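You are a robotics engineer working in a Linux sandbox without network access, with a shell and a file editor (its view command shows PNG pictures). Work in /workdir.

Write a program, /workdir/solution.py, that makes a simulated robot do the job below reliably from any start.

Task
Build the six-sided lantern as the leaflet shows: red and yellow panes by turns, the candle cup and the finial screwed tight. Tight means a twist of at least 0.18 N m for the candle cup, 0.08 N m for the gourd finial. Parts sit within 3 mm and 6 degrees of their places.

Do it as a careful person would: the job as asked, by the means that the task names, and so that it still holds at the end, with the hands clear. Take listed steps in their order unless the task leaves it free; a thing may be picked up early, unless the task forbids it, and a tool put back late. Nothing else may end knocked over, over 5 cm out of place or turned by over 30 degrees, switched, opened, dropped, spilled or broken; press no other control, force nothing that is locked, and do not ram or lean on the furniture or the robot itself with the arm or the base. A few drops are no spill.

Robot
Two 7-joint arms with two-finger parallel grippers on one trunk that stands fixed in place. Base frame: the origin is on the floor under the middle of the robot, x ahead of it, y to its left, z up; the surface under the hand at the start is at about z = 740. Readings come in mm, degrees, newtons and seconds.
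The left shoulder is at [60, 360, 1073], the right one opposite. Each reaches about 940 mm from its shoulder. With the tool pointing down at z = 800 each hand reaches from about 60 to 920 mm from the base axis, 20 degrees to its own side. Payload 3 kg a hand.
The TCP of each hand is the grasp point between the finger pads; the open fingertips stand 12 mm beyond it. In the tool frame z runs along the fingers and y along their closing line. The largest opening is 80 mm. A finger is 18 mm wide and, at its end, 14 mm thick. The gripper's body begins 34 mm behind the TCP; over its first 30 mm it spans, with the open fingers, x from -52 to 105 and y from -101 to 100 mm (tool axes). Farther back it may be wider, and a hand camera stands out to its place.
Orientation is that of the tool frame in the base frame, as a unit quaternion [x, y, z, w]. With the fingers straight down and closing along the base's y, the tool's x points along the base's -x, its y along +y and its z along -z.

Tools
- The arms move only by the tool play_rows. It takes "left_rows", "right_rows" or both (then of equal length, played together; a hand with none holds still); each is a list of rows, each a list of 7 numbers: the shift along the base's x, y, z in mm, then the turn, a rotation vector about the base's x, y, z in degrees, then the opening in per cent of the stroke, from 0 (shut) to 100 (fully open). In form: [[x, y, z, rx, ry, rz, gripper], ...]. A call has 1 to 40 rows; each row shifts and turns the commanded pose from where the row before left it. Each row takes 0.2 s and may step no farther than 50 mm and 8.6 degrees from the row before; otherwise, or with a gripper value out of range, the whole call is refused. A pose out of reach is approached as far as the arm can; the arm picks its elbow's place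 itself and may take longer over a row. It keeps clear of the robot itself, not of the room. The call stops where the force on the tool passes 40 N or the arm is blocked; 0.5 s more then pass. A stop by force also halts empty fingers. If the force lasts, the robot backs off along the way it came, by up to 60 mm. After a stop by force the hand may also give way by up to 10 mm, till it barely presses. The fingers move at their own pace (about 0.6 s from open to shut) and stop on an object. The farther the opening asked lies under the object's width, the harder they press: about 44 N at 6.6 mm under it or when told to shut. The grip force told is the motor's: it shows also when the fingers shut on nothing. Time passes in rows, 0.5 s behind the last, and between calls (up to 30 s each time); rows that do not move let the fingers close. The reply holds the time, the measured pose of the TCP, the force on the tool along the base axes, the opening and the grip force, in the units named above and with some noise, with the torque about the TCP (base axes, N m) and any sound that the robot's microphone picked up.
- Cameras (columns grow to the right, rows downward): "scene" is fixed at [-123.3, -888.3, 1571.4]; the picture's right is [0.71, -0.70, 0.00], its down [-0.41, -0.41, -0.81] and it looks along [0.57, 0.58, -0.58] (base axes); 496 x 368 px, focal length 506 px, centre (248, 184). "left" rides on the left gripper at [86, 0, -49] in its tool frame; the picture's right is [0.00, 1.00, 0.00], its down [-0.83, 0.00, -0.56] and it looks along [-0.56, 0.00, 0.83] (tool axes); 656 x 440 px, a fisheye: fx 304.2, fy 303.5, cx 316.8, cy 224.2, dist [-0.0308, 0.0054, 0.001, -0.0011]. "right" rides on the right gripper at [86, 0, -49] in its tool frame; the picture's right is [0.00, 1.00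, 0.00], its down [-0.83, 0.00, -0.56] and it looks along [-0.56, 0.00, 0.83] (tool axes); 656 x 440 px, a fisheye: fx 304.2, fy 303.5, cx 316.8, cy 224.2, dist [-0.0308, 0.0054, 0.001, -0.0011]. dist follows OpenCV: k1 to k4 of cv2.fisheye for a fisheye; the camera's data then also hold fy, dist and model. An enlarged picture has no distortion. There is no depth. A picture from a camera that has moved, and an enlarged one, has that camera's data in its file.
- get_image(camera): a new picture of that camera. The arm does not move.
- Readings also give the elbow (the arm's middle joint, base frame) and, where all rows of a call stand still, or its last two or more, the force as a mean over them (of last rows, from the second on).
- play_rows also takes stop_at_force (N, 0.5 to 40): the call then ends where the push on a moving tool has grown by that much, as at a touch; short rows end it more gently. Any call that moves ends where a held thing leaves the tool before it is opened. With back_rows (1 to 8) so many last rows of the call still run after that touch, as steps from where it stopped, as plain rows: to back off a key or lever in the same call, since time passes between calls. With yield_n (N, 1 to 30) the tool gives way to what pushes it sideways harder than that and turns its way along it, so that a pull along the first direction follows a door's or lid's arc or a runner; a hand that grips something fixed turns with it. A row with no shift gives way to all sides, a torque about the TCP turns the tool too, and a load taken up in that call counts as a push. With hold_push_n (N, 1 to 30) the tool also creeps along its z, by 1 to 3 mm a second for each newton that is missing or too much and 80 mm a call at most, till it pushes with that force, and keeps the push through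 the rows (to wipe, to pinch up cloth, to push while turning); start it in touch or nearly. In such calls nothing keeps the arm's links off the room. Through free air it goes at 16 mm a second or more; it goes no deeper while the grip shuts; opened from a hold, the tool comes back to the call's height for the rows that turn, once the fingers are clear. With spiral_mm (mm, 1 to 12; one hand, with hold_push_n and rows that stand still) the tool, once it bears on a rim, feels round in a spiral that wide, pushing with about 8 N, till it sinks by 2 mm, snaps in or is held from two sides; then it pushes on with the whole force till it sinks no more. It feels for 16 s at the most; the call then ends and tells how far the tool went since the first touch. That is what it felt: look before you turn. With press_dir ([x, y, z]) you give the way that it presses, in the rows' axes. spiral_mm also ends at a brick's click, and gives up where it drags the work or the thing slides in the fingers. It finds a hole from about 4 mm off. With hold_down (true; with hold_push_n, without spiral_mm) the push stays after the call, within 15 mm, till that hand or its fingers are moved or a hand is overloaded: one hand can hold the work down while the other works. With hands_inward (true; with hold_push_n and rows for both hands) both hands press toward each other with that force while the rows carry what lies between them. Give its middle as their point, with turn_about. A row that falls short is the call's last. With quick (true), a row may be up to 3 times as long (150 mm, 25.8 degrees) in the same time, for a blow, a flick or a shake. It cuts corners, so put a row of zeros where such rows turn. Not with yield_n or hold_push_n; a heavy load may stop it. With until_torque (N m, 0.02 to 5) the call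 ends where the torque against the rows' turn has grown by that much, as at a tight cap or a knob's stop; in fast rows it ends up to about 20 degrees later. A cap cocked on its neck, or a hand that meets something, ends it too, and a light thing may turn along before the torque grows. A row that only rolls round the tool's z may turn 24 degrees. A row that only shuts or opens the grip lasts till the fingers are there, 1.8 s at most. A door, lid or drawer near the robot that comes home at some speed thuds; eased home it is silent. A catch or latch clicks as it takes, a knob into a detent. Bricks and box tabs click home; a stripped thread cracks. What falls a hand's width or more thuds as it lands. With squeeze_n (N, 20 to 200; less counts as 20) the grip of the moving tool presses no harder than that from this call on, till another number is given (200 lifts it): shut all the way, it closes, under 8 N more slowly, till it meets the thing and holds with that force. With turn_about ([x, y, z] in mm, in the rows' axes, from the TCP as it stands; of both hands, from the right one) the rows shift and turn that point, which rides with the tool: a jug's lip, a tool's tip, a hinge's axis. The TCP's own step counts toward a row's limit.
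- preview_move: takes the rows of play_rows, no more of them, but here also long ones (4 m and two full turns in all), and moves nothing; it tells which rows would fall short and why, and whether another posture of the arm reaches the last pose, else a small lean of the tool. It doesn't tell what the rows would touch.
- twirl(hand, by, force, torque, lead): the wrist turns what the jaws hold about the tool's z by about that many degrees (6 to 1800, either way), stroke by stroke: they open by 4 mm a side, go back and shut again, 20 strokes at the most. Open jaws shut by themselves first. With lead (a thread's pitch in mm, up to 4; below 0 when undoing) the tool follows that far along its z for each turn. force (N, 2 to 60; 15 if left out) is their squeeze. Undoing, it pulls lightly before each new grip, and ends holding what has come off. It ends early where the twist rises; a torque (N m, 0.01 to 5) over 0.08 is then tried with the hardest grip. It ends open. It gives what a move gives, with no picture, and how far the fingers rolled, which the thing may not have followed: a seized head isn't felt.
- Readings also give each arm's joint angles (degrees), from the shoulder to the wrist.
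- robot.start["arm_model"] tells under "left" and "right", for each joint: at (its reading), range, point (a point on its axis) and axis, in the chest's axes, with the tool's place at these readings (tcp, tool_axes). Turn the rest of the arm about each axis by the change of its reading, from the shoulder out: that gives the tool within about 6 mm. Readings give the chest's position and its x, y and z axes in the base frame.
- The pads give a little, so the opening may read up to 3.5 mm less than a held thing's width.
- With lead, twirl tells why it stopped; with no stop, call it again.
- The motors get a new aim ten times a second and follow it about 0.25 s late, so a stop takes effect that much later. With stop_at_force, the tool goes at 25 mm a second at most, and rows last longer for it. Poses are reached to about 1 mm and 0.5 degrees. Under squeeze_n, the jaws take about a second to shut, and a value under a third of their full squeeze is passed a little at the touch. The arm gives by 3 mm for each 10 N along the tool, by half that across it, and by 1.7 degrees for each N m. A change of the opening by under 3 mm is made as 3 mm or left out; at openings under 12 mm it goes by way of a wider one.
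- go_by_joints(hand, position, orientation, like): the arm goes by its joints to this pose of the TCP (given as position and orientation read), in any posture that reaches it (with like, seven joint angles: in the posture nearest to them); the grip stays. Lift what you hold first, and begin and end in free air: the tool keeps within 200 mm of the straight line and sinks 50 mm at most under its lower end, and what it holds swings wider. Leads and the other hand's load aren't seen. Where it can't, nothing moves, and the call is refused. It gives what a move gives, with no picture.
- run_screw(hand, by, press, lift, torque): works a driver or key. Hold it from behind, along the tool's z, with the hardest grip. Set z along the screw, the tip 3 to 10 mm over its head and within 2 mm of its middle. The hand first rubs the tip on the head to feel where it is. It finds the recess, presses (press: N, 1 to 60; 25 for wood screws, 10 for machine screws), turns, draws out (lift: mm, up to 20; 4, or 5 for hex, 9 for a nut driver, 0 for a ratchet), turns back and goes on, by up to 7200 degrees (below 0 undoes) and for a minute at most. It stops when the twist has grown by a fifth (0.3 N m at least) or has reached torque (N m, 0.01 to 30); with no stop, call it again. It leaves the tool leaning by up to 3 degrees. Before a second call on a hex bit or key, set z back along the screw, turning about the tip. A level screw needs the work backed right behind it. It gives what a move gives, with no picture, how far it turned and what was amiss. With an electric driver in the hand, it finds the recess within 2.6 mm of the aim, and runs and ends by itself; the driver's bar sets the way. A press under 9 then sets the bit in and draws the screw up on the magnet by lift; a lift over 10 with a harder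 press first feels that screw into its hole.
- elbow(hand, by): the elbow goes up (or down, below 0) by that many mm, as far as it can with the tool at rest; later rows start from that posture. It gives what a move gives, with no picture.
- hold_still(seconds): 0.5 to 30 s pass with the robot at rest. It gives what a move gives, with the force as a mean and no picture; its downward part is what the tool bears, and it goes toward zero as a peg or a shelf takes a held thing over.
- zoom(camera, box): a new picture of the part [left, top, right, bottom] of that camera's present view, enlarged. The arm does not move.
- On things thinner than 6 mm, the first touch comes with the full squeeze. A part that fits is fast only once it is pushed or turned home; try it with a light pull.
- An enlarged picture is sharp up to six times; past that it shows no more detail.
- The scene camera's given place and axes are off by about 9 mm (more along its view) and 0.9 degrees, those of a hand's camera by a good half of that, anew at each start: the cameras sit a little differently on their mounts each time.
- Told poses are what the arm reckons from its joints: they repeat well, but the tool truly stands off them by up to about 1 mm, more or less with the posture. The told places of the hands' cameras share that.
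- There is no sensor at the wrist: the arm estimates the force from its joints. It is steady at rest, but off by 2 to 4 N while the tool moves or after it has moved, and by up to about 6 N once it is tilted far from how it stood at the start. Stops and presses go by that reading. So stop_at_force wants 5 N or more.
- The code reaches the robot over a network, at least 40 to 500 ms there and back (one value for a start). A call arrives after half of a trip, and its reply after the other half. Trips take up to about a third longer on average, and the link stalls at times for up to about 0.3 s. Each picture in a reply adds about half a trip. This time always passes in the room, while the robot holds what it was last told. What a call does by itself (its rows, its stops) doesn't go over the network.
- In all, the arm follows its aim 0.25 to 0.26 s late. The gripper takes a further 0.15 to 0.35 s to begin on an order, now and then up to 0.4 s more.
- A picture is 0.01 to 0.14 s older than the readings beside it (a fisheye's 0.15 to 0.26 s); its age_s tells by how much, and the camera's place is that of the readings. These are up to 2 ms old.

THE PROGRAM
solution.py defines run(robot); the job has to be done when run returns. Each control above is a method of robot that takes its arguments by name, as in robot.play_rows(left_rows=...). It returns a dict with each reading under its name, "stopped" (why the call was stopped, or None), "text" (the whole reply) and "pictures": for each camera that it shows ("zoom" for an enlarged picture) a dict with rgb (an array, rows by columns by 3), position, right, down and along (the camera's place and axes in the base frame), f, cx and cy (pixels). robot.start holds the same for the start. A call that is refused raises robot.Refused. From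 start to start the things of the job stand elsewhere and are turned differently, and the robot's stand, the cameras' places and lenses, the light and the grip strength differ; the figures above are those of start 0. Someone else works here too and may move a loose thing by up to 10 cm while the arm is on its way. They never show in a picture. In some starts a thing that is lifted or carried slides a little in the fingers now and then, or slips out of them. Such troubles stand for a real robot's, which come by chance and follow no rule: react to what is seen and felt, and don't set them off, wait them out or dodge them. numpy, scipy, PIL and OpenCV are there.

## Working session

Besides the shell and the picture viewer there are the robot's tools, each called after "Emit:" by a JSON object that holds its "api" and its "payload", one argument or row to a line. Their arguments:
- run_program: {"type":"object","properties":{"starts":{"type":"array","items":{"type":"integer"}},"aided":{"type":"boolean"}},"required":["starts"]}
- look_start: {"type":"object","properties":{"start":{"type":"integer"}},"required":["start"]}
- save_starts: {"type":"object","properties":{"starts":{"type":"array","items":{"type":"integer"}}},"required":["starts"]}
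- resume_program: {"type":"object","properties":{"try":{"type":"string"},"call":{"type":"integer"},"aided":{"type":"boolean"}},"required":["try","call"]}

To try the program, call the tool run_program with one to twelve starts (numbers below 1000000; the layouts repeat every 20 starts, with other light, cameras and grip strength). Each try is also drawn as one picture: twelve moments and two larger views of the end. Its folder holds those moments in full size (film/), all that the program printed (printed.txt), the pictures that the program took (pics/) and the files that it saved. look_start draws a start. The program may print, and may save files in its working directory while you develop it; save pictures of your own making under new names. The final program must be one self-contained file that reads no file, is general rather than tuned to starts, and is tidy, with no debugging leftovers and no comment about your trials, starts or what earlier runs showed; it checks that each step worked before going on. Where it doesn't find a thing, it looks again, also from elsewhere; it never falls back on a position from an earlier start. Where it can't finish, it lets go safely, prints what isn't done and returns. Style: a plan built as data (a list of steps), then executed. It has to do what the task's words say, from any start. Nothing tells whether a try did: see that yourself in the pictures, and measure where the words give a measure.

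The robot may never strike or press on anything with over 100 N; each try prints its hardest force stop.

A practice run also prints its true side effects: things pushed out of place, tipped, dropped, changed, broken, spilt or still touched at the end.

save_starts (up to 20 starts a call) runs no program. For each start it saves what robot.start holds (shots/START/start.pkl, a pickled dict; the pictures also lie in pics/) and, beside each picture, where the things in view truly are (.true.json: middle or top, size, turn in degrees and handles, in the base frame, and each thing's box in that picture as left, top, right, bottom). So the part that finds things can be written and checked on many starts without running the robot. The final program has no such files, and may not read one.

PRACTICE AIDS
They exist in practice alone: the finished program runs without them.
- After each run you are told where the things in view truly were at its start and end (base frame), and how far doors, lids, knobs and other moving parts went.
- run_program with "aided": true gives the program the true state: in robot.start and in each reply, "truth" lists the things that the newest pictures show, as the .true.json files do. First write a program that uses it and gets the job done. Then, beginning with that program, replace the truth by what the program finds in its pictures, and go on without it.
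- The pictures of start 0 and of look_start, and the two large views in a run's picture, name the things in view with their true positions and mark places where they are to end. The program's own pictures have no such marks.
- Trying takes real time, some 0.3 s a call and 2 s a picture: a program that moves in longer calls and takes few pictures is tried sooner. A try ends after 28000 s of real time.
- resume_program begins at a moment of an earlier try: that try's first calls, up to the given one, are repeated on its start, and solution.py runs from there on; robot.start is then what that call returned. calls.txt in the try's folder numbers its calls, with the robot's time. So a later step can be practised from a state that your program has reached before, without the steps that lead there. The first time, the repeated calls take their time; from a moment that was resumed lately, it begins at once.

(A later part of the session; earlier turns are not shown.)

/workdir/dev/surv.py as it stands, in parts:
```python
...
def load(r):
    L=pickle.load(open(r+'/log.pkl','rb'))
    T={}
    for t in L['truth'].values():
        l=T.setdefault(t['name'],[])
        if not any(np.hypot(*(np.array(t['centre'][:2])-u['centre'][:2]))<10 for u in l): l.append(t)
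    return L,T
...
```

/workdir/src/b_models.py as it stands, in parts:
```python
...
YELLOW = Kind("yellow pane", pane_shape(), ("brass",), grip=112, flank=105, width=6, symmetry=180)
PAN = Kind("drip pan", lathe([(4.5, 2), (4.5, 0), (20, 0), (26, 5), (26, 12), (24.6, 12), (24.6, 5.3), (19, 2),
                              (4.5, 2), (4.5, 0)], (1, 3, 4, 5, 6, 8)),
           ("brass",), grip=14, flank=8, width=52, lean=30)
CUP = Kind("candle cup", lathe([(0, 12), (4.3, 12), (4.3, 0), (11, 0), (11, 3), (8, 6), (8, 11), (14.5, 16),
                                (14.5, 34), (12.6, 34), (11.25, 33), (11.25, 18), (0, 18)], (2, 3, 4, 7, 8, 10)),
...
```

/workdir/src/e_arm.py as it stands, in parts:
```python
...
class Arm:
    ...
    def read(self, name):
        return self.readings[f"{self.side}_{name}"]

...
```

```bash
cd /workdir; cat src/d_search.py; cat src/e_arm.py
```

```text
# ------------------------------------------------------------------ finding things

CELL = 4.0
GRID = np.dstack(np.meshgrid(np.arange(180, 1220, CELL), np.arange(-860, 560, CELL), [TABLE], indexing="ij"))
GRID = GRID.reshape(*GRID.shape[:2], 3)


def from_above(views, images, height=0.0):
    """The views' images laid on the grid at a height over the table, and where each view sees it."""
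    pixels = [view.pixels(GRID + height * UP) for view in views]
    seen = [view.inside(at) & (sample(view.open_pixels.astype(np.float32), at) > 0.99)
            for view, at in zip(views, pixels)]
    return np.array([sample(image.astype(np.float32), at) for image, at in zip(images, pixels)]) * seen, np.array(seen)


def share_from_above(views, tints, height):
    """For each cell, the share of the views that show one of the tints there."""
    shown, seen = from_above(views, [view.tinted(*tints) for view in views], height)
    return shown.sum(0) / np.maximum(seen.sum(0), 1)


def bare_felt(views):
    """The cells that some view shows to be bare, and all cells within the table's rim."""
    bare = from_above(views, [view.tinted("felt") for view in views])[0].max(0) > 0.8
    patches, _ = ndimage.label(ndimage.binary_opening(bare, iterations=2))
    sizes = np.bincount(patches[patches > 0], minlength=2)
    cells = np.argwhere(np.isin(patches, np.flatnonzero(sizes > 400)))
    if not len(cells):
        raise Trouble("the table is not in sight")
    rim = cv2.boxPoints(cv2.minAreaRect(cells[:, ::-1].astype(np.float32)))
    table = cv2.fillConvexPoly(np.zeros(bare.shape, np.uint8), np.rint(rim).astype(np.int32), 1) > 0
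    return bare & table, table


def peaks(score, spacing, count):
    """The best cells of a map that lie at least this far apart."""
    cells = np.argwhere((score == ndimage.maximum_filter(score, int(2 * spacing / CELL) + 1)) & (score > 0))
    return [tuple(cell) for cell in cells[np.argsort(-score[tuple(cells.T)])[:count]]]


def match_blocks(terms, yaws, spacing, count):
    """The best poses on the table, with their scores, for a sum of map means over rectangles that turn with it."""
    reach = np.hypot(*np.abs([block for _, block, _ in terms]).reshape(-1, 2, 2).max((0, 2)))
    line = np.arange(-int(reach / CELL), int(reach / CELL) + 1) * CELL
    offsets = np.dstack(np.meshgrid(line, line, indexing="ij"))
    scores = []
    for yaw in yaws:
        x, y = np.moveaxis(offsets @ turn(z=yaw)[:2, :2], 2, 0)
        score = 0
        for layer, (x0, x1, y0, y1), weight in terms:
            kernel = ((x >= x0) & (x <= x1) & (y >= y0) & (y <= y1)).astype(np.float32)
            score += weight * cv2.filter2D(layer.astype(np.float32), -1, kernel / kernel.sum(),
                                           borderType=cv2.BORDER_CONSTANT)
        scores.append(score)
    best, which = np.max(scores, 0), np.argmax(scores, 0)
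    return [(best[cell], shift(*GRID[cell]) @ turn(z=yaws[which[cell]])) for cell in peaks(best, spacing, count)]


def find_leaflets(views, bare, table):
    """The leaflets, by the long straight foot of their printed sides, which face the robot."""
    paper = share_from_above(views, ("cream", "grey"), 0) * (table & ~bare)
    terms = [(paper, (-205, 205, -94, -30), 1.0), (bare, (-205, 205, -94, -80), -2.0),
             (bare, (-205, 205, -115, -99), 0.7), (bare, (-235, -215, -94, -30), 0.25),
             (bare, (215, 235, -94, -30), 0.25)]
    found = match_blocks(terms, np.arange(-126, -53, 3.0), 300, 2)
    return [pose for score, pose in found if score > 0.95]


def find_holder(views, bare, table):
    """The holder's pose, by its footprint and the edges of the panes that lean in it."""
    rack = joined([HOLDER.shape] + [RED.shape.moved(slot @ HOLDER_LEAN) for slot in HOLDER_SLOTS])
    wood = share_from_above(views, ("beech", "red", "rosewood"), 15) * (table & ~bare)
    terms = [(wood, (-100, 100, -48, 48), 1.0), (bare, (-100, 100, -48, 48), -3.0),
             (bare, (-100, 100, -68, -53), 0.3), (bare, (-100, 100, 53, 68), 0.3),
             (bare, (-118, -105, -48, 48), 0.2), (bare, (105, 118, -48, 48), 0.2)]
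    fits = [fit_pose(rack, views, pose @ turn(z=side), (6, 6, 0, 0, 0, 2.5), count=200)
            for _, pose in match_blocks(terms, np.arange(-180, 0, 5.0), 100, 3) for side in (0, 180)]
    return max(fits, key=lambda fit: fit.support)


def evidence(view, kind, known):
    """1 where the picture has the kind's colour and no known thing accounts for that, -1 on the felt."""
    likely = view.tinted(*kind.tints)
    for thing in known:
        likely &= ~view.silhouette(thing.hull, 3) | view.tinted(*set(kind.tints) - set(disguises(thing.kind)))
    return likely.astype(np.float32) - view.tinted("felt")


def disguises(kind):
    """All the tints that a kind can show, in its trim or under glare."""
    extra = {"rosewood": ("cream", "red"), "beech": ("cream", "brass"), "brass": ("cream",), "red": ()}
    return (*kind.tints, *extra.get(kind.tints[0], ()), *(("rosewood", "cream") if kind in PANES else ()))


def likely_spots(kind, views, known, table, heights, count):
    """The points, best first, at which the views agree on a patch of the kind's colour and size."""
    images = [evidence(view, kind, known) for view in views]
    votes = []
    for height in heights:
        shown, seen = from_above(views, images, height)
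        votes.append((shown.sum(0) + shown.min(0).clip(None, 0)) / np.maximum(seen.sum(0), 2))
    size = min(kind.radius, kind.bounds[1, 0] * 1.3) / CELL
    votes = ndimage.gaussian_filter(np.clip(votes, 0, None), (0, size * 0.45, size * 0.45))
    score = votes.max(0) - ndimage.gaussian_filter(votes.max(0), size * 1.5)
    score *= ndimage.binary_dilation(table, iterations=8) * (score > 0.06)
    return [GRID[cell] + UP * heights[votes[:, cell[0], cell[1]].argmax()] for cell in peaks(score, size * CELL, count)]


def overlap(kind, pose, views, images):
    """How well the kind's silhouette at a pose matches evidence that was halved in size, up to 1."""
    points, total = apply(pose, kind.hull), 0.0
    for view, (image, mass) in zip(views, images):
        corners = np.clip(view.pixels(points) / 2, -3000, 3000)
        mask = cv2.fillConvexPoly(np.zeros(image.shape, np.uint8), cv2.convexHull(corners.astype(np.int32)), 1)
        area = cv2.countNonZero(mask)
        total += 2 * cv2.mean(image, mask)[0] * area / max(area + mass, 1)
    return total / len(views)


def near_evidence(kind, point, views, known):
    """Each view's evidence around a point, halved in size, with its amount."""
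    ball = point + (kind.radius + 8) * unit(np.array(list(itertools.product((-1, -0.4, 0.4, 1), repeat=3))))
    images = [evidence(view, kind, known) for view in views]
    images = [np.minimum(image, view.silhouette(ball))[::2, ::2].copy() for view, image in zip(views, images)]
    return [(image, image.clip(0).sum()) for image in images]


def resting(kind, pose):
    """The pose raised or lowered until the thing touches the table."""
    return shift(z=TABLE - apply(pose, kind.hull)[:, 2].min()) @ pose


def recognise(kind, point, views, known, anyhow=False):
    """Fits a kind near a point: standing or lying on the table or, from two views, perched anyhow."""
    images = near_evidence(kind, point, views, known)
    ray = unit(point - origin(views[0].camera))

    def seed():
        leans = [RANDOM.uniform(0, 180)] if anyhow else [0] if kind in (BASE, ROOF) else [0, 90, 90, 90, 180]
        spin = RANDOM.uniform(0, 360) if anyhow else 0
        pose = turn(z=RANDOM.uniform(0, 360)) @ turn(x=RANDOM.choice(leans)) @ turn(z=spin) @ shift(*-kind.middle)
        height = point[2] if anyhow else apply(resting(kind, pose), kind.middle)[2]
        return shift(*(point + ray * (height - point[2]) / ray[2])) @ pose

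    def jittered(pose, scale):
        step = RANDOM.standard_normal(6) * scale * np.repeat([2 + kind.radius / 10, 12], 3) * freedom
        return nudged(pose @ shift(*kind.middle), step) @ shift(*-kind.middle)

    freedom = np.ones(6) if anyhow else np.array([1, 1, 0, 0, 0, 1])
    trials = [jittered(seed(), 1.0) for _ in range(1200 if anyhow else 150)]
    climbers = sorted(((overlap(kind, pose, views, images), pose) for pose in trials), key=lambda pair: -pair[0])
    climbers = distinct(kind, climbers, 10 if anyhow else 5)
    for scale in np.geomspace(1.0, 0.15, 70 if anyhow else 30):
        for index, (score, pose) in enumerate(climbers):
            trial = jittered(pose, scale)
            climbers[index] = max((score, pose), (overlap(kind, trial, views, images), trial), key=lambda pair: pair[0])
    fits = []
    for score, pose in climbers:
        if score > max(pair[0] for pair in climbers) - 0.15:
            fit = refit(kind, views, pose, known, 3.0 if anyhow else 2.0, anyhow)
            fit.support *= np.clip(overlap(kind, fit.pose, views, images) / 0.7, 0, 1.3)
            fits.append(fit)
    return max(fits, key=lambda fit: fit.support)


def distinct(kind, scored, count):
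    """The first scored poses that are turned clearly otherwise than those before them."""
    kept = []
    for score, pose in scored:
        if len(kept) < count and all(misalignment(kind, pose, other) > 14 for _, other in kept):
            kept.append((score, pose))
    return kept


def misalignment(kind, pose, other):
    """The angle between two poses, leaving out turns that make no difference to the kind."""
    between = inverse(pose) @ other
    spin = wrap(bearing((aligning(between[:3, 2], UP) @ between)[:3, 0]), kind.symmetry) if kind.symmetry else 0
    return float(np.hypot(tilt(between), spin))


def refit(kind, views, pose, known, doubt, anyhow=False):
    """Fits a thing's edges from a pose on; unless it may be perched, it keeps its height and how it rests."""
    middle = shift(*kind.middle)
    lying = 30 < tilt(pose) < 150 and kind not in PANES
    rock = 3 * doubt if anyhow else 3.0 if lying else 0.0
    spin = 3 * doubt if kind.symmetry or lying or anyhow else 0.0
    near = [thing for thing in known if norm(thing.middle - apply(pose, kind.middle)) < thing.kind.radius + 120]
    others = joined(thing.kind.shape.moved(thing.pose).plain() for thing in near) if near else None
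    fit = fit_pose(kind.shape.moved(inverse(middle)), views, pose @ middle,
                   (doubt, doubt, doubt if anyhow else 0.5, rock, rock, spin), others)
    fit.pose = fit.pose @ inverse(middle)
    return fit

# ------------------------------------------------------------------ arms

class Lost(Trouble):
    """The held part has left the fingers."""


class Arm:
    """One arm with its gripper and its camera."""

    def __init__(self, robot, side, readings):
        self.robot, self.side, self.readings = robot, side, readings
        self.sign = 1 if side == "left" else -1
        self.shoulder = np.array(robot.start["chest position"]) + [60, 360 * self.sign, 0]
        self.mount = LENS.copy()
        self.calibrated = False
        self.fisheye = View(robot.start["pictures"][side], None)
        self.asked = self.opening
        self.aim = self.pose
        self.held = None

    def read(self, name):
        return self.readings[f"{self.side}_{name}"]

    @property
    def pose(self):
        frame = shift(*self.read("position"))
        frame[:3, :3] = Rotation.from_quat(self.read("orientation")).as_matrix()
        return frame

    @property
    def opening(self):
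        return self.read("grip_width")

    def call(self, control, **arguments):
        reply = getattr(self.robot, control)(**arguments)
        self.readings.update({key: value for key, value in reply.items() if key.startswith(HANDS)})
        return reply

    def twist(self, tool):
        """The tool's yaw, counted so that the wrist can pass from any such value to any other."""
        level = aligning(tool[:3, 2], -UP) @ tool
        middle = bearing(origin(tool) - self.shoulder) - 45 * self.sign
        return middle + wrap(tool_yaw(level) - middle), wrap(tool_yaw(level) - middle)

    def between(self, start, goal, step=40.0, spin=8.0):
        """Poses on the straight way to the goal, the goal included."""
        yaws = [self.twist(tool)[0] for tool in (start, goal)]
        leans = [difference(np.eye(4), inverse(tool_pose(origin(tool), yaw)) @ tool)[3:]
                 for tool, yaw in zip((start, goal), yaws)]
        way, swing = origin(goal) - origin(start), np.hypot(yaws[1] - yaws[0], norm(leans[1] - leans[0]))
        count = int(np.ceil(max(norm(way) / step, swing / spin, 1e-6)))
        return [tool_pose(origin(start) + way * share, yaws[0] + (yaws[1] - yaws[0]) * share)
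                @ turn(*(leans[0] + (leans[1] - leans[0]) * share)) for share in np.arange(1, count + 1) / count]

    def rows(self, steps):
        return [[*map(float, step), float(np.clip(self.asked / 0.8, 0, 100))] for step in steps]

    def play(self, steps, **options):
        """Plays steps of the commanded pose; returns why they were stopped, if they were."""
        for first in range(0, len(steps), 40):
            batch = steps[first:first + 40]
            reply = self.call("play_rows", **{f"{self.side}_rows": self.rows(batch)}, **options)
            for step in batch:
                self.aim = nudged(self.aim, step)
            gap = difference(self.pose, self.aim)
            if reply["stopped"] or norm(gap[:3]) > 3 or norm(gap[3:]) > 2:
                self.aim = self.pose
            if reply["stopped"]:
                if "left the tool" in reply["stopped"]:
                    raise Lost(reply["stopped"])
                return reply["stopped"]
        return None

    def follow(self, stations, step=40.0, spin=8.0, rest=2, **options):
        poses = [self.aim]
        for station in stations:
            poses += self.between(poses[-1], station, step, spin)
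        steps = [difference(a, b) for a, b in zip(poses, poses[1:])]
        return self.play(steps + [np.zeros(6)] * rest, **options)

    def go(self, *stations, **options):
        """Moves through free air, and checks that the hand arrived."""
        stopped = self.follow(stations, **options)
        miss = difference(self.pose, stations[-1])
        if stopped or norm(miss[:3]) > 4 or norm(miss[3:]) > 3:
            raise Trouble(f"the {self.side} hand did not arrive: {stopped or 'out of reach'}")

    def reaches(self, *stations):
        """Whether the arm can pass through these poses from where it is."""
        poses = [self.aim]
        for station in stations:
            poses += self.between(poses[-1], station, 300, 45)
        rows = self.rows(difference(a, b) for a, b in zip(poses, poses[1:]))
        try:
            return "every row is in reach" in self.call("preview_move", **{f"{self.side}_rows": rows})["text"]
        except self.robot.Refused:
            return False

    def slack(self, tool):
        """How far, roughly, a pose lies within the arm's reach and the wrist's range."""
        outward = unit((origin(tool) - self.shoulder) * [1, 1, 0])
        flange = origin(tool) - 207 * tool[:3, 2]
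        wrist = flange - 88 * unit(outward - tool[:3, 2] * (outward @ tool[:3, 2]))
        stretch = norm(wrist - self.shoulder)
        return min(715 - stretch, stretch - 230, 2 * (158 - abs(self.twist(tool)[1])))

    def fingers(self, opening, **options):
        self.asked = opening
        self.play([np.zeros(6)] * 2, **options)

    def picture(self, picture):
        """The view of a picture; its own axes tell the tool's turn more finely than the readings do."""
        axes = Rotation.from_matrix(np.c_[picture["right"], picture["down"], picture["along"]] @ LENS[:3, :3].T)
        tool = self.pose
        tool[:3, :3] = axes.as_matrix()
        return View(picture, tool @ self.mount, tool, self.opening)

    def wide_view(self):
        return self.picture(self.call("get_image", camera=self.side)["pictures"][self.side])

    def close_view(self, points, margin=8.0):
        """An enlarged view that holds these points."""
        pixels = self.fisheye.project(apply(inverse(self.pose @ self.mount), points))
        low = np.clip(pixels.min(0) - margin, 40 * np.array([1, 0]), self.fisheye.size - 100)
        high = np.clip(pixels.max(0) + margin, low + 50, self.fisheye.size - 40 * np.array([1, 0]))
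        reply = self.call("zoom", camera=self.side, box=[int(v) for v in (*low, *high)])
        return self.picture(reply["pictures"]["zoom"])


def viewpoint(point, distance, yaw, pitch=0.0):
    """The tool pose whose camera looks straight at the point from that far."""
    return shift(*point) @ placed(tool_pose((0, 0, 0), yaw, pitch) @ LENS, 0) @ shift(z=-distance) @ inverse(LENS)
```

```bash
cd /workdir; cat dev/core.py dev/surv.py dev/exp_common.py; cat dev/mont.py
```

```text
import pickle,glob,sys,time,json
for f in sorted(glob.glob('/workdir/src/*.py')): exec(compile(open(f).read(),f,'exec'))
np.set_printoptions(precision=3,suppress=True,linewidth=170)
def told(p):
    T=np.eye(4); A=np.c_[p['right'],p['down'],p['along']]; u,_,v=np.linalg.svd(A); T[:3,:3]=u@v; T[:3,3]=p['position']; return T
NOM=np.eye(4); NOM[:3,:3]=np.array([[0,1,0],[-.8269,0,-.5624],[-.5624,0,.8269]]).T; NOM[:3,3]=[86,0,-48.6]
def mkview(p,corr=np.eye(4),usetool=False):
    C=told(p); tool=C@inverse(NOM)
    if usetool:
        tool=placed(tool,p['tool'][0]); C=tool@NOM
    return View(p,C@corr,tool,p['width'])
def draw(view,shape,pose,others=None,img=None,col=(0,255,255),n=900,g=.7,scale=1):
    if img is None:
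        img=(255*(view.rgb[:,:,::-1]/255.)**g).astype('u1').copy()
        if scale!=1: img=cv2.resize(img,None,fx=scale,fy=scale,interpolation=cv2.INTER_CUBIC)
    F=inverse(view.camera)@pose; o=view.hand()+others if others else view.hand()
    e,s=visible_marks(view,shape,F,o,n); P=shape.corners[e[:,0]]*(1-s)+shape.corners[e[:,1]]*s
    for u in view.project(apply(F,P)):
        u=(u+.5)*scale-.5; img[int(round(u[1])),int(round(u[0]))]=col
    return img
def show(ims,cols=3,sc=1,f='/tmp/m.png'):
    H=max(i.shape[0] for i in ims);W=max(i.shape[1] for i in ims); ims=[np.pad(i,((0,H-i.shape[0]),(0,W-i.shape[1]),(0,0))) for i in ims]
    while len(ims)%cols: ims.append(ims[0]*0)
    m=np.vstack([np.hstack(ims[r:r+cols]) for r in range(0,len(ims),cols)])
    if sc!=1: m=cv2.resize(m,None,fx=sc,fy=sc,interpolation=cv2.INTER_AREA)
    cv2.imwrite(f,m)
def shapefit(make,p0,free,views,place,spread,others=None,iters=5,count=700,reach=8,pspread=2.,x0=None,widths=(3,2,1.5,1.2,1,1),lens=False):
    """joint fit of shape numbers and state; place(x)-> model->camera frames"""
    p=dict(p0); spread=np.array(spread,float); x=np.zeros(len(spread)) if x0 is None else x0.copy(); fr=np.flatnonzero(spread)
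    for it in range(iters):
        sh=make(**p); vs=[make(**{**p,k:p[k]+.01}).corners for k in free]
        m=Marks.__new__(Marks); m.views=views; m.parts=[]
        F=[place(x)]+[place(x+.01*np.eye(len(x))[k]) for k in fr]
        for i,v in enumerate(views):
            e,s=visible_marks(v,sh,F[0][i],v.hand()+others if others else v.hand(),count)
            pt=lambda C:C[e[:,0]]*(1-s)+C[e[:,1]]*s
            P=pt(sh.corners); u=v.project(apply(F[0][i],P))
            al=unit(v.project(apply(F[0][i],P+.05*unit(sh.corners[e[:,1]]-sh.corners[e[:,0]])))-u); n=al[:,::-1]*[1,-1]
            J=[v.project(apply(f[i],P)) for f in F[1:]]+[v.project(apply(F[0][i],pt(C))) for C in vs]
            if lens: J+=[v.centre+(u-v.centre)*1.0001,u+[.01,0],u+[0,.01]]
            m.parts.append((u,n,np.stack([((j-u)*n).sum(1)/.01 for j in J],1)))
        m.slopes=np.vstack([q[2] for q in m.parts]); m.scan(reach)
        sp=np.r_[spread[fr],np.full(len(free),pspread),[1,1,1] if lens else []]
        st,w=m.settle(np.zeros(len(sp)),np.r_[-x[fr],np.zeros(len(sp)-len(fr))],sp,widths)
        x[fr]+=st[:len(fr)]
        for k,d in zip(free,st[len(fr):]): p[k]+=d
        if lens:
            for v in views: v.focal=v.focal*(1+st[-3]/100); v.centre=v.centre+st[-2:]
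    r=m.found-m.slopes@st; sd=np.sqrt(np.diag(np.linalg.inv(m.certainty)))
    print('support %.2f rms %.2f'%(w.mean(),np.sqrt((w*r*r).sum()/w.sum())),{k:(round(float(p[k]),2),round(float(d),2)) for k,d in zip(free,sd[len(fr):])})
    return p,x
exec(open('/workdir/dev/core.py').read())
RUNS=sorted(glob.glob('/workdir/runs/01[56]_*'))
def load(r):
    L=pickle.load(open(r+'/log.pkl','rb'))
    T={}
    for t in L['truth'].values():
        l=T.setdefault(t['name'],[])
        if not any(np.hypot(*(np.array(t['centre'][:2])-u['centre'][:2]))<10 for u in l): l.append(t)
    return L,T
def V(p,m=LENS,felt=None):
    v=View(p,p['tool']@m,p['tool'],p['opening'],felt)
    if felt is None: v.felt=v.felt_chroma()
    return v
def tpose(t): return shift(t['centre'][0],t['centre'][1],740)@turn(z=t['yaw'])
def mount_of(L,T):
    B=tpose(T['lantern base'][0]); Vs=[V(p) for p in L['calib']]
    f=fit_state(BASE.shape,Vs,lambda x:[inverse(v.camera@nudged(np.eye(4),x[6:]))@nudged(B,x[:6]) for v in Vs],[1,1,0,0,0,1,4,4,6,.7,.7,.7],searches=4)
    return LENS@nudged(np.eye(4),f.state[6:]),f
PAL=np.array([[60,120,60],[0,200,255],[255,255,255],[140,140,140],[40,40,120],[100,160,220],[0,0,255],[0,0,0]],'u1')
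def lab(v): return PAL[v.labels]
import pickle,time
np.set_printoptions(precision=2,suppress=True,linewidth=170)
def truth(robot,name):
    return [t for t in robot.start['truth'] if name in t['name']]
def tpose(t): return shift(t['centre'][0],t['centre'][1],740)@turn(z=t['yaw'])
def calib(a,B,views):
    V=[]
    for yaw,pitch,d in views:
        a.go(viewpoint(apply(B,[0,0,32]),d,yaw,pitch),rest=3); V.append(a.close_view(apply(B,BASE.shape.corners),15))
    f=fit_state(BASE.shape,V,lambda x:[inverse(v.camera@nudged(np.eye(4),x[6:]))@nudged(B,x[:6]) for v in V],[4,4,0,0,0,2,4,4,6,.7,.7,.7],searches=4)
    a.mount=a.mount@nudged(np.eye(4),f.state[6:]); print('calib',f.state,f.support); return nudged(B,f.state[:6])
def st(a,tag): print(tag,a.readings.get('t'),origin(a.pose),round(tool_yaw(a.pose),1),'F',a.read('wrist_force'),'T',a.read('torque'),'w',a.opening)
def snap(v,name): cv2.imwrite(name+'.png',v.rgb[:,:,::-1].astype('u1'))
def boot(robot):
    rd=dict(robot.start)
    if 'pictures' not in rd or 'left' not in rd['pictures'] or 'right' not in rd['pictures']:
        robot.start['pictures']={s:robot.get_image(camera=s)['pictures'][s] for s in HANDS}
    if 'left_position' not in rd or 'right_position' not in rd:
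        r=robot.hold_still(seconds=.5); rd.update(r); robot.start.update({k:v for k,v in r.items() if k!='pictures'})
    robot.start.setdefault('chest position',[0,0,1073])
    return Arm(robot,'left',rd),Arm(robot,'right',rd)
def base_yaw(a,names=('base','cup')):
    r=a.robot.get_image(camera='right'); t=[t for t in r['truth'] if any(n in t['name'] for n in names)]
    return [(x['name'][-4:],x['centre'],x['yaw']) for x in t]
def servo(a,goal,I,n=4,tol=.3):
    for j in range(n):
        e=origin(goal)-origin(a.pose@I)
        if norm(e[:2])<tol: break
        a.play([np.r_[e,0,0,0],np.zeros(6)])
    return e
def extra(r): return {k:v for k,v in r.items() if not k.startswith(('left','right_','chest','truth','text','pictures')) and v is not None}
import sys,cv2,numpy as np,glob,os
# mont.py dir cols scale names...
d=sys.argv[1]; cols=int(sys.argv[2]); sc=float(sys.argv[3]); ims=[]
for n in sys.argv[4:]:
    for f in sorted(glob.glob(os.path.join(d,n if n.endswith(('.png','.jpg')) else n+'.png'))):
        i=cv2.imread(f); k=656*sc/i.shape[1]; i=cv2.resize(i,(int(656*sc),int(i.shape[0]*k)),interpolation=cv2.INTER_AREA if k<1 else cv2.INTER_CUBIC)
        g=float(os.environ.get('G',0.75)); i=(255*(i/255.)**g).astype(np.uint8)
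        cv2.putText(i,os.path.basename(f)[:-4],(3,14),0,0.45,(255,255,0),1); ims.append(i)
H=max(i.shape[0] for i in ims); ims=[np.pad(i,((0,H-i.shape[0]),(0,0),(0,0))) for i in ims]
while len(ims)%cols: ims.append(ims[0]*0)
cv2.imwrite('/tmp/m.png',np.vstack([np.hstack(ims[r:r+cols]) for r in range(0,len(ims),cols)]))
```

View /workdir/start0/pics/000_scene.png

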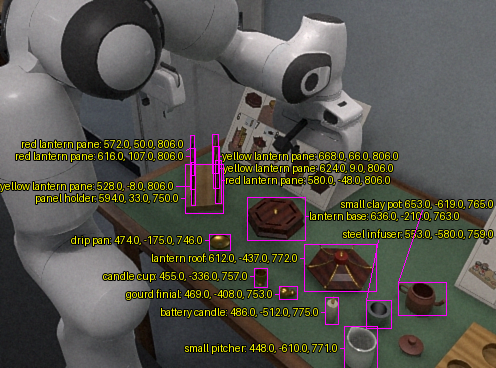

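```bash
cd /workdir; ls runs/016_start54 runs/016_start54/pics runs/016_start54/film; tail -70 solution.py; cat runs/009_start38/calls.txt | head -60; nproc; free -g
```

```text
runs/016_start54:
calls.txt
film
film.png
log.pkl
pics
printed.txt
solution.py

runs/016_start54/film:
00_0s.png
01_5s.png
02_5s.png
03_11s.png
04_11s.png
05_16s.png
06_16s.png
07_23s.png
08_23s.png
09_30s.png
10_30s.png
11_30s.png

runs/016_start54/pics:
000_left.json
000_left.png
000_right.json
000_right.png
000_scene.json
000_scene.png
004_right.json
004_right.png
006_right.json
006_right.png
009_right.json
009_right.png
011_right.json
011_right.png
014_right.json
014_right.png
016_zoom.json
016_zoom.png
017_zoom.json
017_zoom.png
018_zoom.json
018_zoom.png
019_zoom.json
019_zoom.png
020_zoom.json
020_zoom.png
021_zoom.json
021_zoom.png
022_zoom.json
022_zoom.png
023_zoom.json
023_zoom.png
026_zoom.json
026_zoom.png
028_zoom.json
028_zoom.png
031_zoom.json
031_zoom.png
        """An enlarged view that holds these points."""
        pixels = self.fisheye.project(apply(inverse(self.pose @ self.mount), points))
        low = np.clip(pixels.min(0) - margin, 40 * np.array([1, 0]), self.fisheye.size - 100)
        high = np.clip(pixels.max(0) + margin, low + 50, self.fisheye.size - 40 * np.array([1, 0]))
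        reply = self.call("zoom", camera=self.side, box=[int(v) for v in (*low, *high)])
        return self.picture(reply["pictures"]["zoom"])


def viewpoint(point, distance, yaw, pitch=0.0):
    """The tool pose whose camera looks straight at the point from that far."""
    return shift(*point) @ placed(tool_pose((0, 0, 0), yaw, pitch) @ LENS, 0) @ shift(z=-distance) @ inverse(LENS)

import pickle,time
np.set_printoptions(precision=2,suppress=True,linewidth=170)
def truth(robot,name):
    return [t for t in robot.start['truth'] if name in t['name']]
def tpose(t): return shift(t['centre'][0],t['centre'][1],740)@turn(z=t['yaw'])
def calib(a,B,views):
    V=[]
    for yaw,pitch,d in views:
        a.go(viewpoint(apply(B,[0,0,32]),d,yaw,pitch),rest=3); V.append(a.close_view(apply(B,BASE.shape.corners),15))
    f=fit_state(BASE.shape,V,lambda x:[inverse(v.camera@nudged(np.eye(4),x[6:]))@nudged(B,x[:6]) for v in V],[4,4,0,0,0,2,4,4,6,.7,.7,.7],searches=4)
    a.mount=a.mount@nudged(np.eye(4),f.state[6:]); print('calib',f.state,f.support); return nudged(B,f.state[:6])
def st(a,tag): print(tag,a.readings.get('t'),origin(a.pose),round(tool_yaw(a.pose),1),'F',a.read('wrist_force'),'T',a.read('torque'),'w',a.opening)
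def snap(v,name): cv2.imwrite(name+'.png',v.rgb[:,:,::-1].astype('u1'))
def boot(robot):
    rd=dict(robot.start)
    if 'pictures' not in rd or 'left' not in rd['pictures'] or 'right' not in rd['pictures']:
        robot.start['pictures']={s:robot.get_image(camera=s)['pictures'][s] for s in HANDS}
    if 'left_position' not in rd or 'right_position' not in rd:
        r=robot.hold_still(seconds=.5); rd.update(r); robot.start.update({k:v for k,v in r.items() if k!='pictures'})
    robot.start.setdefault('chest position',[0,0,1073])
    return Arm(robot,'left',rd),Arm(robot,'right',rd)
def base_yaw(a,names=('base','cup')):
    r=a.robot.get_image(camera='right'); t=[t for t in r['truth'] if any(n in t['name'] for n in names)]
    return [(x['name'][-4:],x['centre'],x['yaw']) for x in t]
def servo(a,goal,I,n=4,tol=.3):
    for j in range(n):
        e=origin(goal)-origin(a.pose@I)
        if norm(e[:2])<tol: break
        a.play([np.r_[e,0,0,0],np.zeros(6)])
    return e
def extra(r): return {k:v for k,v in r.items() if not k.startswith(('left','right_','chest','truth','text','pictures')) and v is not None}
def run(robot):
    rd=dict(robot.start); L=Arm(robot,'left',rd); a=Arm(robot,'right',rd)
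    log={'wide':[],'zoom':[],'truth':{}}
    def keep(r,key):
        p=dict(r['pictures'][key]); v=a.picture(p); p['tool']=v.tool; p['opening']=v.opening
        for t in r['truth']: log['truth'][(t['name'],round(t['centre'][0]/20),round(t['centre'][1]/20))]=t
        return p
    L.go(tool_pose([380,520,1120],0))
    for x,y in [(720,-400),(700,-60),(450,140),(450,-170),(450,-480)]:
        a.go(tool_pose([x,y,1090],0,15),step=50,rest=3); log['wide'].append(keep(robot.get_image(camera='right'),'right'))
    T=list(log['truth'].values())
    small=[t for t in T if any(n in t['name'] for n in ('pan','cup','finial','candle','infuser','lid','pitcher')) and 'pane' not in t['name'] and t['centre'][1]>-650]
    a.go(tool_pose([520,-280,1070],0,20),rest=3)
    seen=set()
    for t in small:
        if t['name'] in seen: continue
        seen.add(t['name'])
        c=np.array(t['centre']); px=a.fisheye.project(apply(inverse(a.pose@a.mount),c+np.array([[-50,-50,0],[50,50,0],[-50,50,0],[50,-50,0]])))
        try: p=keep(robot.zoom(camera='right',box=[int(v) for v in (*px.min(0),*px.max(0))]),'zoom'); p['name']=t['name']; log['zoom'].append(p)
        except robot.Refused: pass
    B=tpose([t for t in T if 'base' in t['name']][0]); b=bearing(origin(B)-a.shoulder); V=[]; log['calib']=[]
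    for yaw,pitch,d in [(-70,0,280),(10,22,280),(90,0,280)]:
        try: a.go(viewpoint(apply(B,[0,0,32]),d+80,yaw,pitch),rest=3)
        except Trouble: continue
        px=a.fisheye.project(apply(inverse(a.pose@a.mount),apply(B,BASE.shape.corners)))
        log['calib'].append(keep(robot.zoom(camera='right',box=[int(v) for v in (*(px.min(0)-12),*(px.max(0)+12))]),'zoom'))
    pickle.dump(log,open('log.pkl','wb'))
1 2.6 s play_rows
2 5.3 s play_rows
3 5.5 s zoom
4 9.2 s play_rows
5 9.5 s zoom
6 13.3 s play_rows
7 13.4 s zoom
8 18.8 s play_rows
9 18.9 s zoom
10 21.0 s play_rows
11 22.1 s play_rows
12 23.1 s play_rows
13 24.2 s play_rows
14 25.3 s play_rows
15 26.4 s play_rows
16 28.3 s play_rows
17 29.8 s play_rows
18 30.0 s zoom
19 32.4 s play_rows
20 32.5 s zoom
21 32.9 s zoom
22 34.5 s play_rows
23 35.5 s play_rows
24 35.8 s zoom
25 36.1 s zoom
26 37.7 s play_rows
27 38.8 s play_rows
28 40.2 s play_rows
29 41.8 s play_rows
30 43.2 s play_rows
31 46.9 s play_rows
32 47.1 s zoom
33 49.1 s play_rows
34 50.2 s play_rows
35 51.3 s play_rows
36 53.4 s play_rows
37 54.9 s play_rows
38 55.1 s zoom
39 58.0 s play_rows
40 58.1 s zoom
41 58.5 s zoom
42 60.1 s play_rows
43 61.2 s play_rows
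44 62.3 s play_rows
45 63.4 s play_rows
46 64.5 s play_rows
47 64.7 s zoom
48 65.0 s zoom
49 66.6 s play_rows
50 67.7 s play_rows
51 68.7 s play_rows
52 69.8 s play_rows
53 70.9 s play_rows
54 72.5 s play_rows
55 72.7 s zoom
56 116.2 s twirl
57 116.4 s zoom
58 116.7 s zoom
59 169.3 s twirl
60 169.4 s zoom
2
               total        used        free      shared  buff/cache   available
Mem:               3           0           3           0           0           3
Swap:              0           0           0
```

```bash
cd /workdir; python -c "
import pickle
s=pickle.load(open('shots/3/start.pkl','rb'))
print(s.keys())
import json
for t in json.load(open('shots/3/pics/000_scene.true.json')): print(t)
print(s['text'][:1500])
print(s['arm_model'])
"
```

```text
dict_keys(['stopped', 'text', 't', 'left_position', 'left_orientation', 'left_wrist_force', 'left_torque', 'left_grip_width', 'left_gripper_force', 'left_joint angles', 'left_elbow', 'right_position', 'right_orientation', 'right_wrist_force', 'right_torque', 'right_grip_width', 'right_gripper_force', 'right_joint angles', 'right_elbow', 'chest position', 'chest axes', 'pictures', 'arm_model'])
time_s
things
t: 0.0
left_position: [591.5, 267.8, 1096.0]
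left_orientation: [0.0, 1.0, 0.0, 0.0]
left_wrist_force: [0.0, 0.0, 0.0]
left_torque: [0.0, 0.0, 0.0]
left_grip_width: 80.0
left_gripper_force: 0.1
left_joint angles: [7.2, -2.5, 2.6, 117.7, 0.1, 64.7, 9.8]
left_elbow: [128.0, 348.0, 1391.9]
right_position: [592.2, -212.3, 1057.6]
right_orientation: [-0.001, 1.0, 0.0, 0.0]
right_wrist_force: [0.0, 0.0, 0.0]
right_torque: [0.0, 0.0, 0.0]
right_grip_width: 80.0
right_gripper_force: 0.0
right_joint angles: [11.0, 1.5, 4.5, 118.7, -0.1, 59.8, 15.5]
right_elbow: [147.9, -336.0, 1386.9]
chest position: [0.0, 0.0, 1073.2]
chest axes: [[1.0, 0.0004, 0.0], [-0.0004, 1.0, 0.0], [0.0, 0.0, 1.0]]
{'left': {'at': [7.2, -2.48, 2.64, 117.73, 0.11, 64.7, 9.78], 'range': [[-164.0, 164.0], [-99.0, 99.0], [-164.0, 164.0], [6.0, 174.0], [-164.0, 164.0], [-33.0, 179.0], [-209.0, 119.0]], 'point': [[60.0, 360.0, 0.0], [60.0, 360.0, 0.0], [46.5, 361.7, 315.7], [127.7, 347.6, 319.3], [504.6, 282.4, 230.0], [504.6, 282.4, 230.0], [591.4, 267.5, 123.1]], 'axis': [[0.0, 0.0, -1.0], [0.1253, 0.9921, 0.0], [0.0429, -0.0054, -0.9991], [0.1709, 0.9853, 0.002], [-0.8913, 0.1537, 0.4267], [0.17, 0.9854, 0.0002], [-0.0009, -0.0001, 1.0]], 'slides': [False, False, False, False, False, False, False], 'tcp': [591.5, 267.5, 23.1], 'tool_axes': [[-1.0, 0.0002, -0.0009], [0.0002, 1.0, 0.0001], [0.0009, 0.0001, -1.0]]}, 'right': {'at': [11.0, 1.52, 4.51, 118.74, -0.1, 59.77, 15.52], 'range': [[-164.0, 164.0], [-99.0, 99.0], [-164.0, 164.0], [6.0, 174.0], [-164.0, 164.0], [-33.0, 179.0], [-209.0, 119.0]], 'point': [[60.0, -360.0, 0.0], [60.0, -360.0, 0.0], [68.2, -358.4, 315.9], [147.7, -336.3, 313.7], [507.3, -236.3, 191.6], [507.3, -236.3, 191.6], [592.0, -212.6, 84.5]], 'axis': [[0.0, 0.0, 1.0], [-0.1908, 0.9816, 0.0], [0.026, 0.005, 0.9997], [-0.2674, 0.9636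, 0.0021], [0.8321, 0.232, -0.5037], [-0.2682, 0.9634, 0.0006], [-0.0005, 0.0005, -1.0]], 'slides': [False, False, False, False, False, False, False], 'tcp': [592.0, -212.6, -15.5], 'tool_axes': [[-1.0, -0.0006, 0.0005], [-0.0006, 1.0, 0.0005], [-0.0005, 0.0005, -1.0]]}}
```

```bash
cd /workdir; cat > dev/layouts.py <<'E'
import json,glob,numpy as np
def layout(s):
    T=[]
    for f in sorted(glob.glob(f'/workdir/shots/{s}/pics/*.true.json')):
        for t in json.load(open(f))['things']:
            if not any(u['name']==t['name'] and np.hypot(*(np.array(t['centre'][:2])-u['centre'][:2]))<10 for u in T): T.append(t)
    return T
E
python - <<'E'
exec(open('/workdir/dev/layouts.py').read())
for t in layout(3): print(t)
import cv2
ims=[]
for s in range(20):
    im=np.full((330,400,3),255,'u1')
    P=lambda x,y:(int((400-y)/3.),int((1150-x)/3.))
    for t in layout(s):
        c=t['centre']; sz=t['size']; a=np.radians(t.get('yaw',0) or 0); R=np.array([[np.cos(a),-np.sin(a)],[np.sin(a),np.cos(a)]])
        pts=np.array([[-1,-1],[1,-1],[1,1],[-1,1]])*np.array(sz[:2])/2@R.T+c[:2]
        n=t['name']; col=(0,0,255) if 'red' in n else (0,180,200) if 'yellow' in n else (255,0,0) if 'base' in n else (255,0,255) if 'roof' in n else (0,140,0) if any(k in n for k in('pan','cup','finial','candle')) and 'holder' not in n else (120,120,120)
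        cv2.polylines(im,[np.array([P(*p) for p in pts])],True,col,1)
        if col==(0,140,0): cv2.putText(im,{'drip pan':'p','candle cup':'u','gourd finial':'f','battery candle':'c'}.get(n,'?'),P(c[0],c[1]-20),0,.4,(0,0,0))
    cv2.putText(im,str(s),(5,15),0,.5,(0,0,0)); cv2.rectangle(im,(0,0),(399,329),(0,0,0)); ims.append(im)
cv2.imwrite('/tmp/m.png',np.vstack([np.hstack(ims[r:r+5]) for r in range(0,20,5)]))
E
```

```text
{'name': 'lantern base', 'centre': [481.0, 17.0, 763.0], 'size': [152.0, 132.0, 46.0], 'yaw': 180.0, 'tilt': 0, 'foot_top_z': [740.0, 786.0], 'box': [68, -22, 200, 116]}
{'name': 'drip pan', 'centre': [521.0, -210.0, 746.0], 'size': [52.0, 52.0, 12.0], 'yaw': -68.0, 'tilt': 0, 'foot_top_z': [740.0, 752.0], 'box': [28, 83, 58, 124]}
{'name': 'battery candle', 'centre': [582.0, -477.0, 775.0], 'size': [22.0, 22.0, 70.0], 'yaw': -151.0, 'tilt': 0, 'foot_top_z': [740.0, 810.0], 'box': [-14, 147, -3, 163]}
{'name': 'red lantern pane', 'centre': [708.0, 94.0, 806.0], 'size': [50.0, 6.0, 119.0], 'yaw': -91.0, 'tilt': 6, 'foot_top_z': [746.0, 865.0], 'box': [155, 187, 213, 241]}
{'name': 'yellow lantern pane', 'centre': [774.0, 93.0, 806.0], 'size': [50.0, 6.0, 119.0], 'yaw': -91.0, 'tilt': 6, 'foot_top_z': [746.0, 865.0], 'box': [167, 224, 221, 281]}
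{'name': 'red lantern pane', 'centre': [707.0, 22.0, 806.0], 'size': [50.0, 6.0, 119.0], 'yaw': -91.0, 'tilt': 6, 'foot_top_z': [746.0, 865.0], 'box': [113, 187, 171, 239]}
{'name': 'yellow lantern pane', 'centre': [773.0, 21.0, 806.0], 'size': [50.0, 6.0, 119.0], 'yaw': -91.0, 'tilt': 6, 'foot_top_z': [746.0, 865.0], 'box': [127, 223, 175, 277]}
{'name': 'red lantern pane', 'centre': [772.0, -51.0, 806.0], 'size': [50.0, 6.0, 119.0], 'yaw': -91.0, 'tilt': 6, 'foot_top_z': [746.0, 865.0], 'box': [93, 235, 138, 273]}
{'name': 'yellow lantern pane', 'centre': [706.0, -50.0, 806.0], 'size': [50.0, 6.0, 119.0], 'yaw': -91.0, 'tilt': 6, 'foot_top_z': [746.0, 865.0], 'box': [78, 188, 134, 237]}
{'name': 'lantern roof', 'centre': [694.0, -278.0, 772.0], 'size': [152.0, 132.0, 64.0], 'yaw': 20.0, 'tilt': 0, 'foot_top_z': [740.0, 804.0], 'box': [20, 150, 73, 227]}
{'name': 'candle cup', 'centre': [524.0, -363.0, 757.0], 'size': [30.0, 30.0, 34.0], 'yaw': -180.0, 'tilt': 0, 'foot_top_z': [740.0, 774.0], 'box': [-9, 111, 13, 136]}
{'name': 'gourd finial', 'centre': [499.0, -301.0, 753.0], 'size': [27.0, 27.0, 38.0], 'yaw': 178.0, 'tilt': 90, 'foot_top_z': [740.0, 767.0], 'box': [6, 88, 27, 119]}
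{'name': 'leaflet', 'centre': [911.0, -192.0, 873.0], 'size': [420.0, 193.0, 265.0], 'yaw': -88.0, 'tilt': 0, 'foot_top_z': [740.0, 1005.0], 'box': [0, 233, 217, 427]}
{'name': 'panel holder', 'centre': [734.0, 22.0, 750.0], 'size': [204.0, 100.0, 20.0], 'yaw': -91.0, 'tilt': 0, 'foot_top_z': [740.0, 760.0], 'box': [105, 170, 228, 236]}
```

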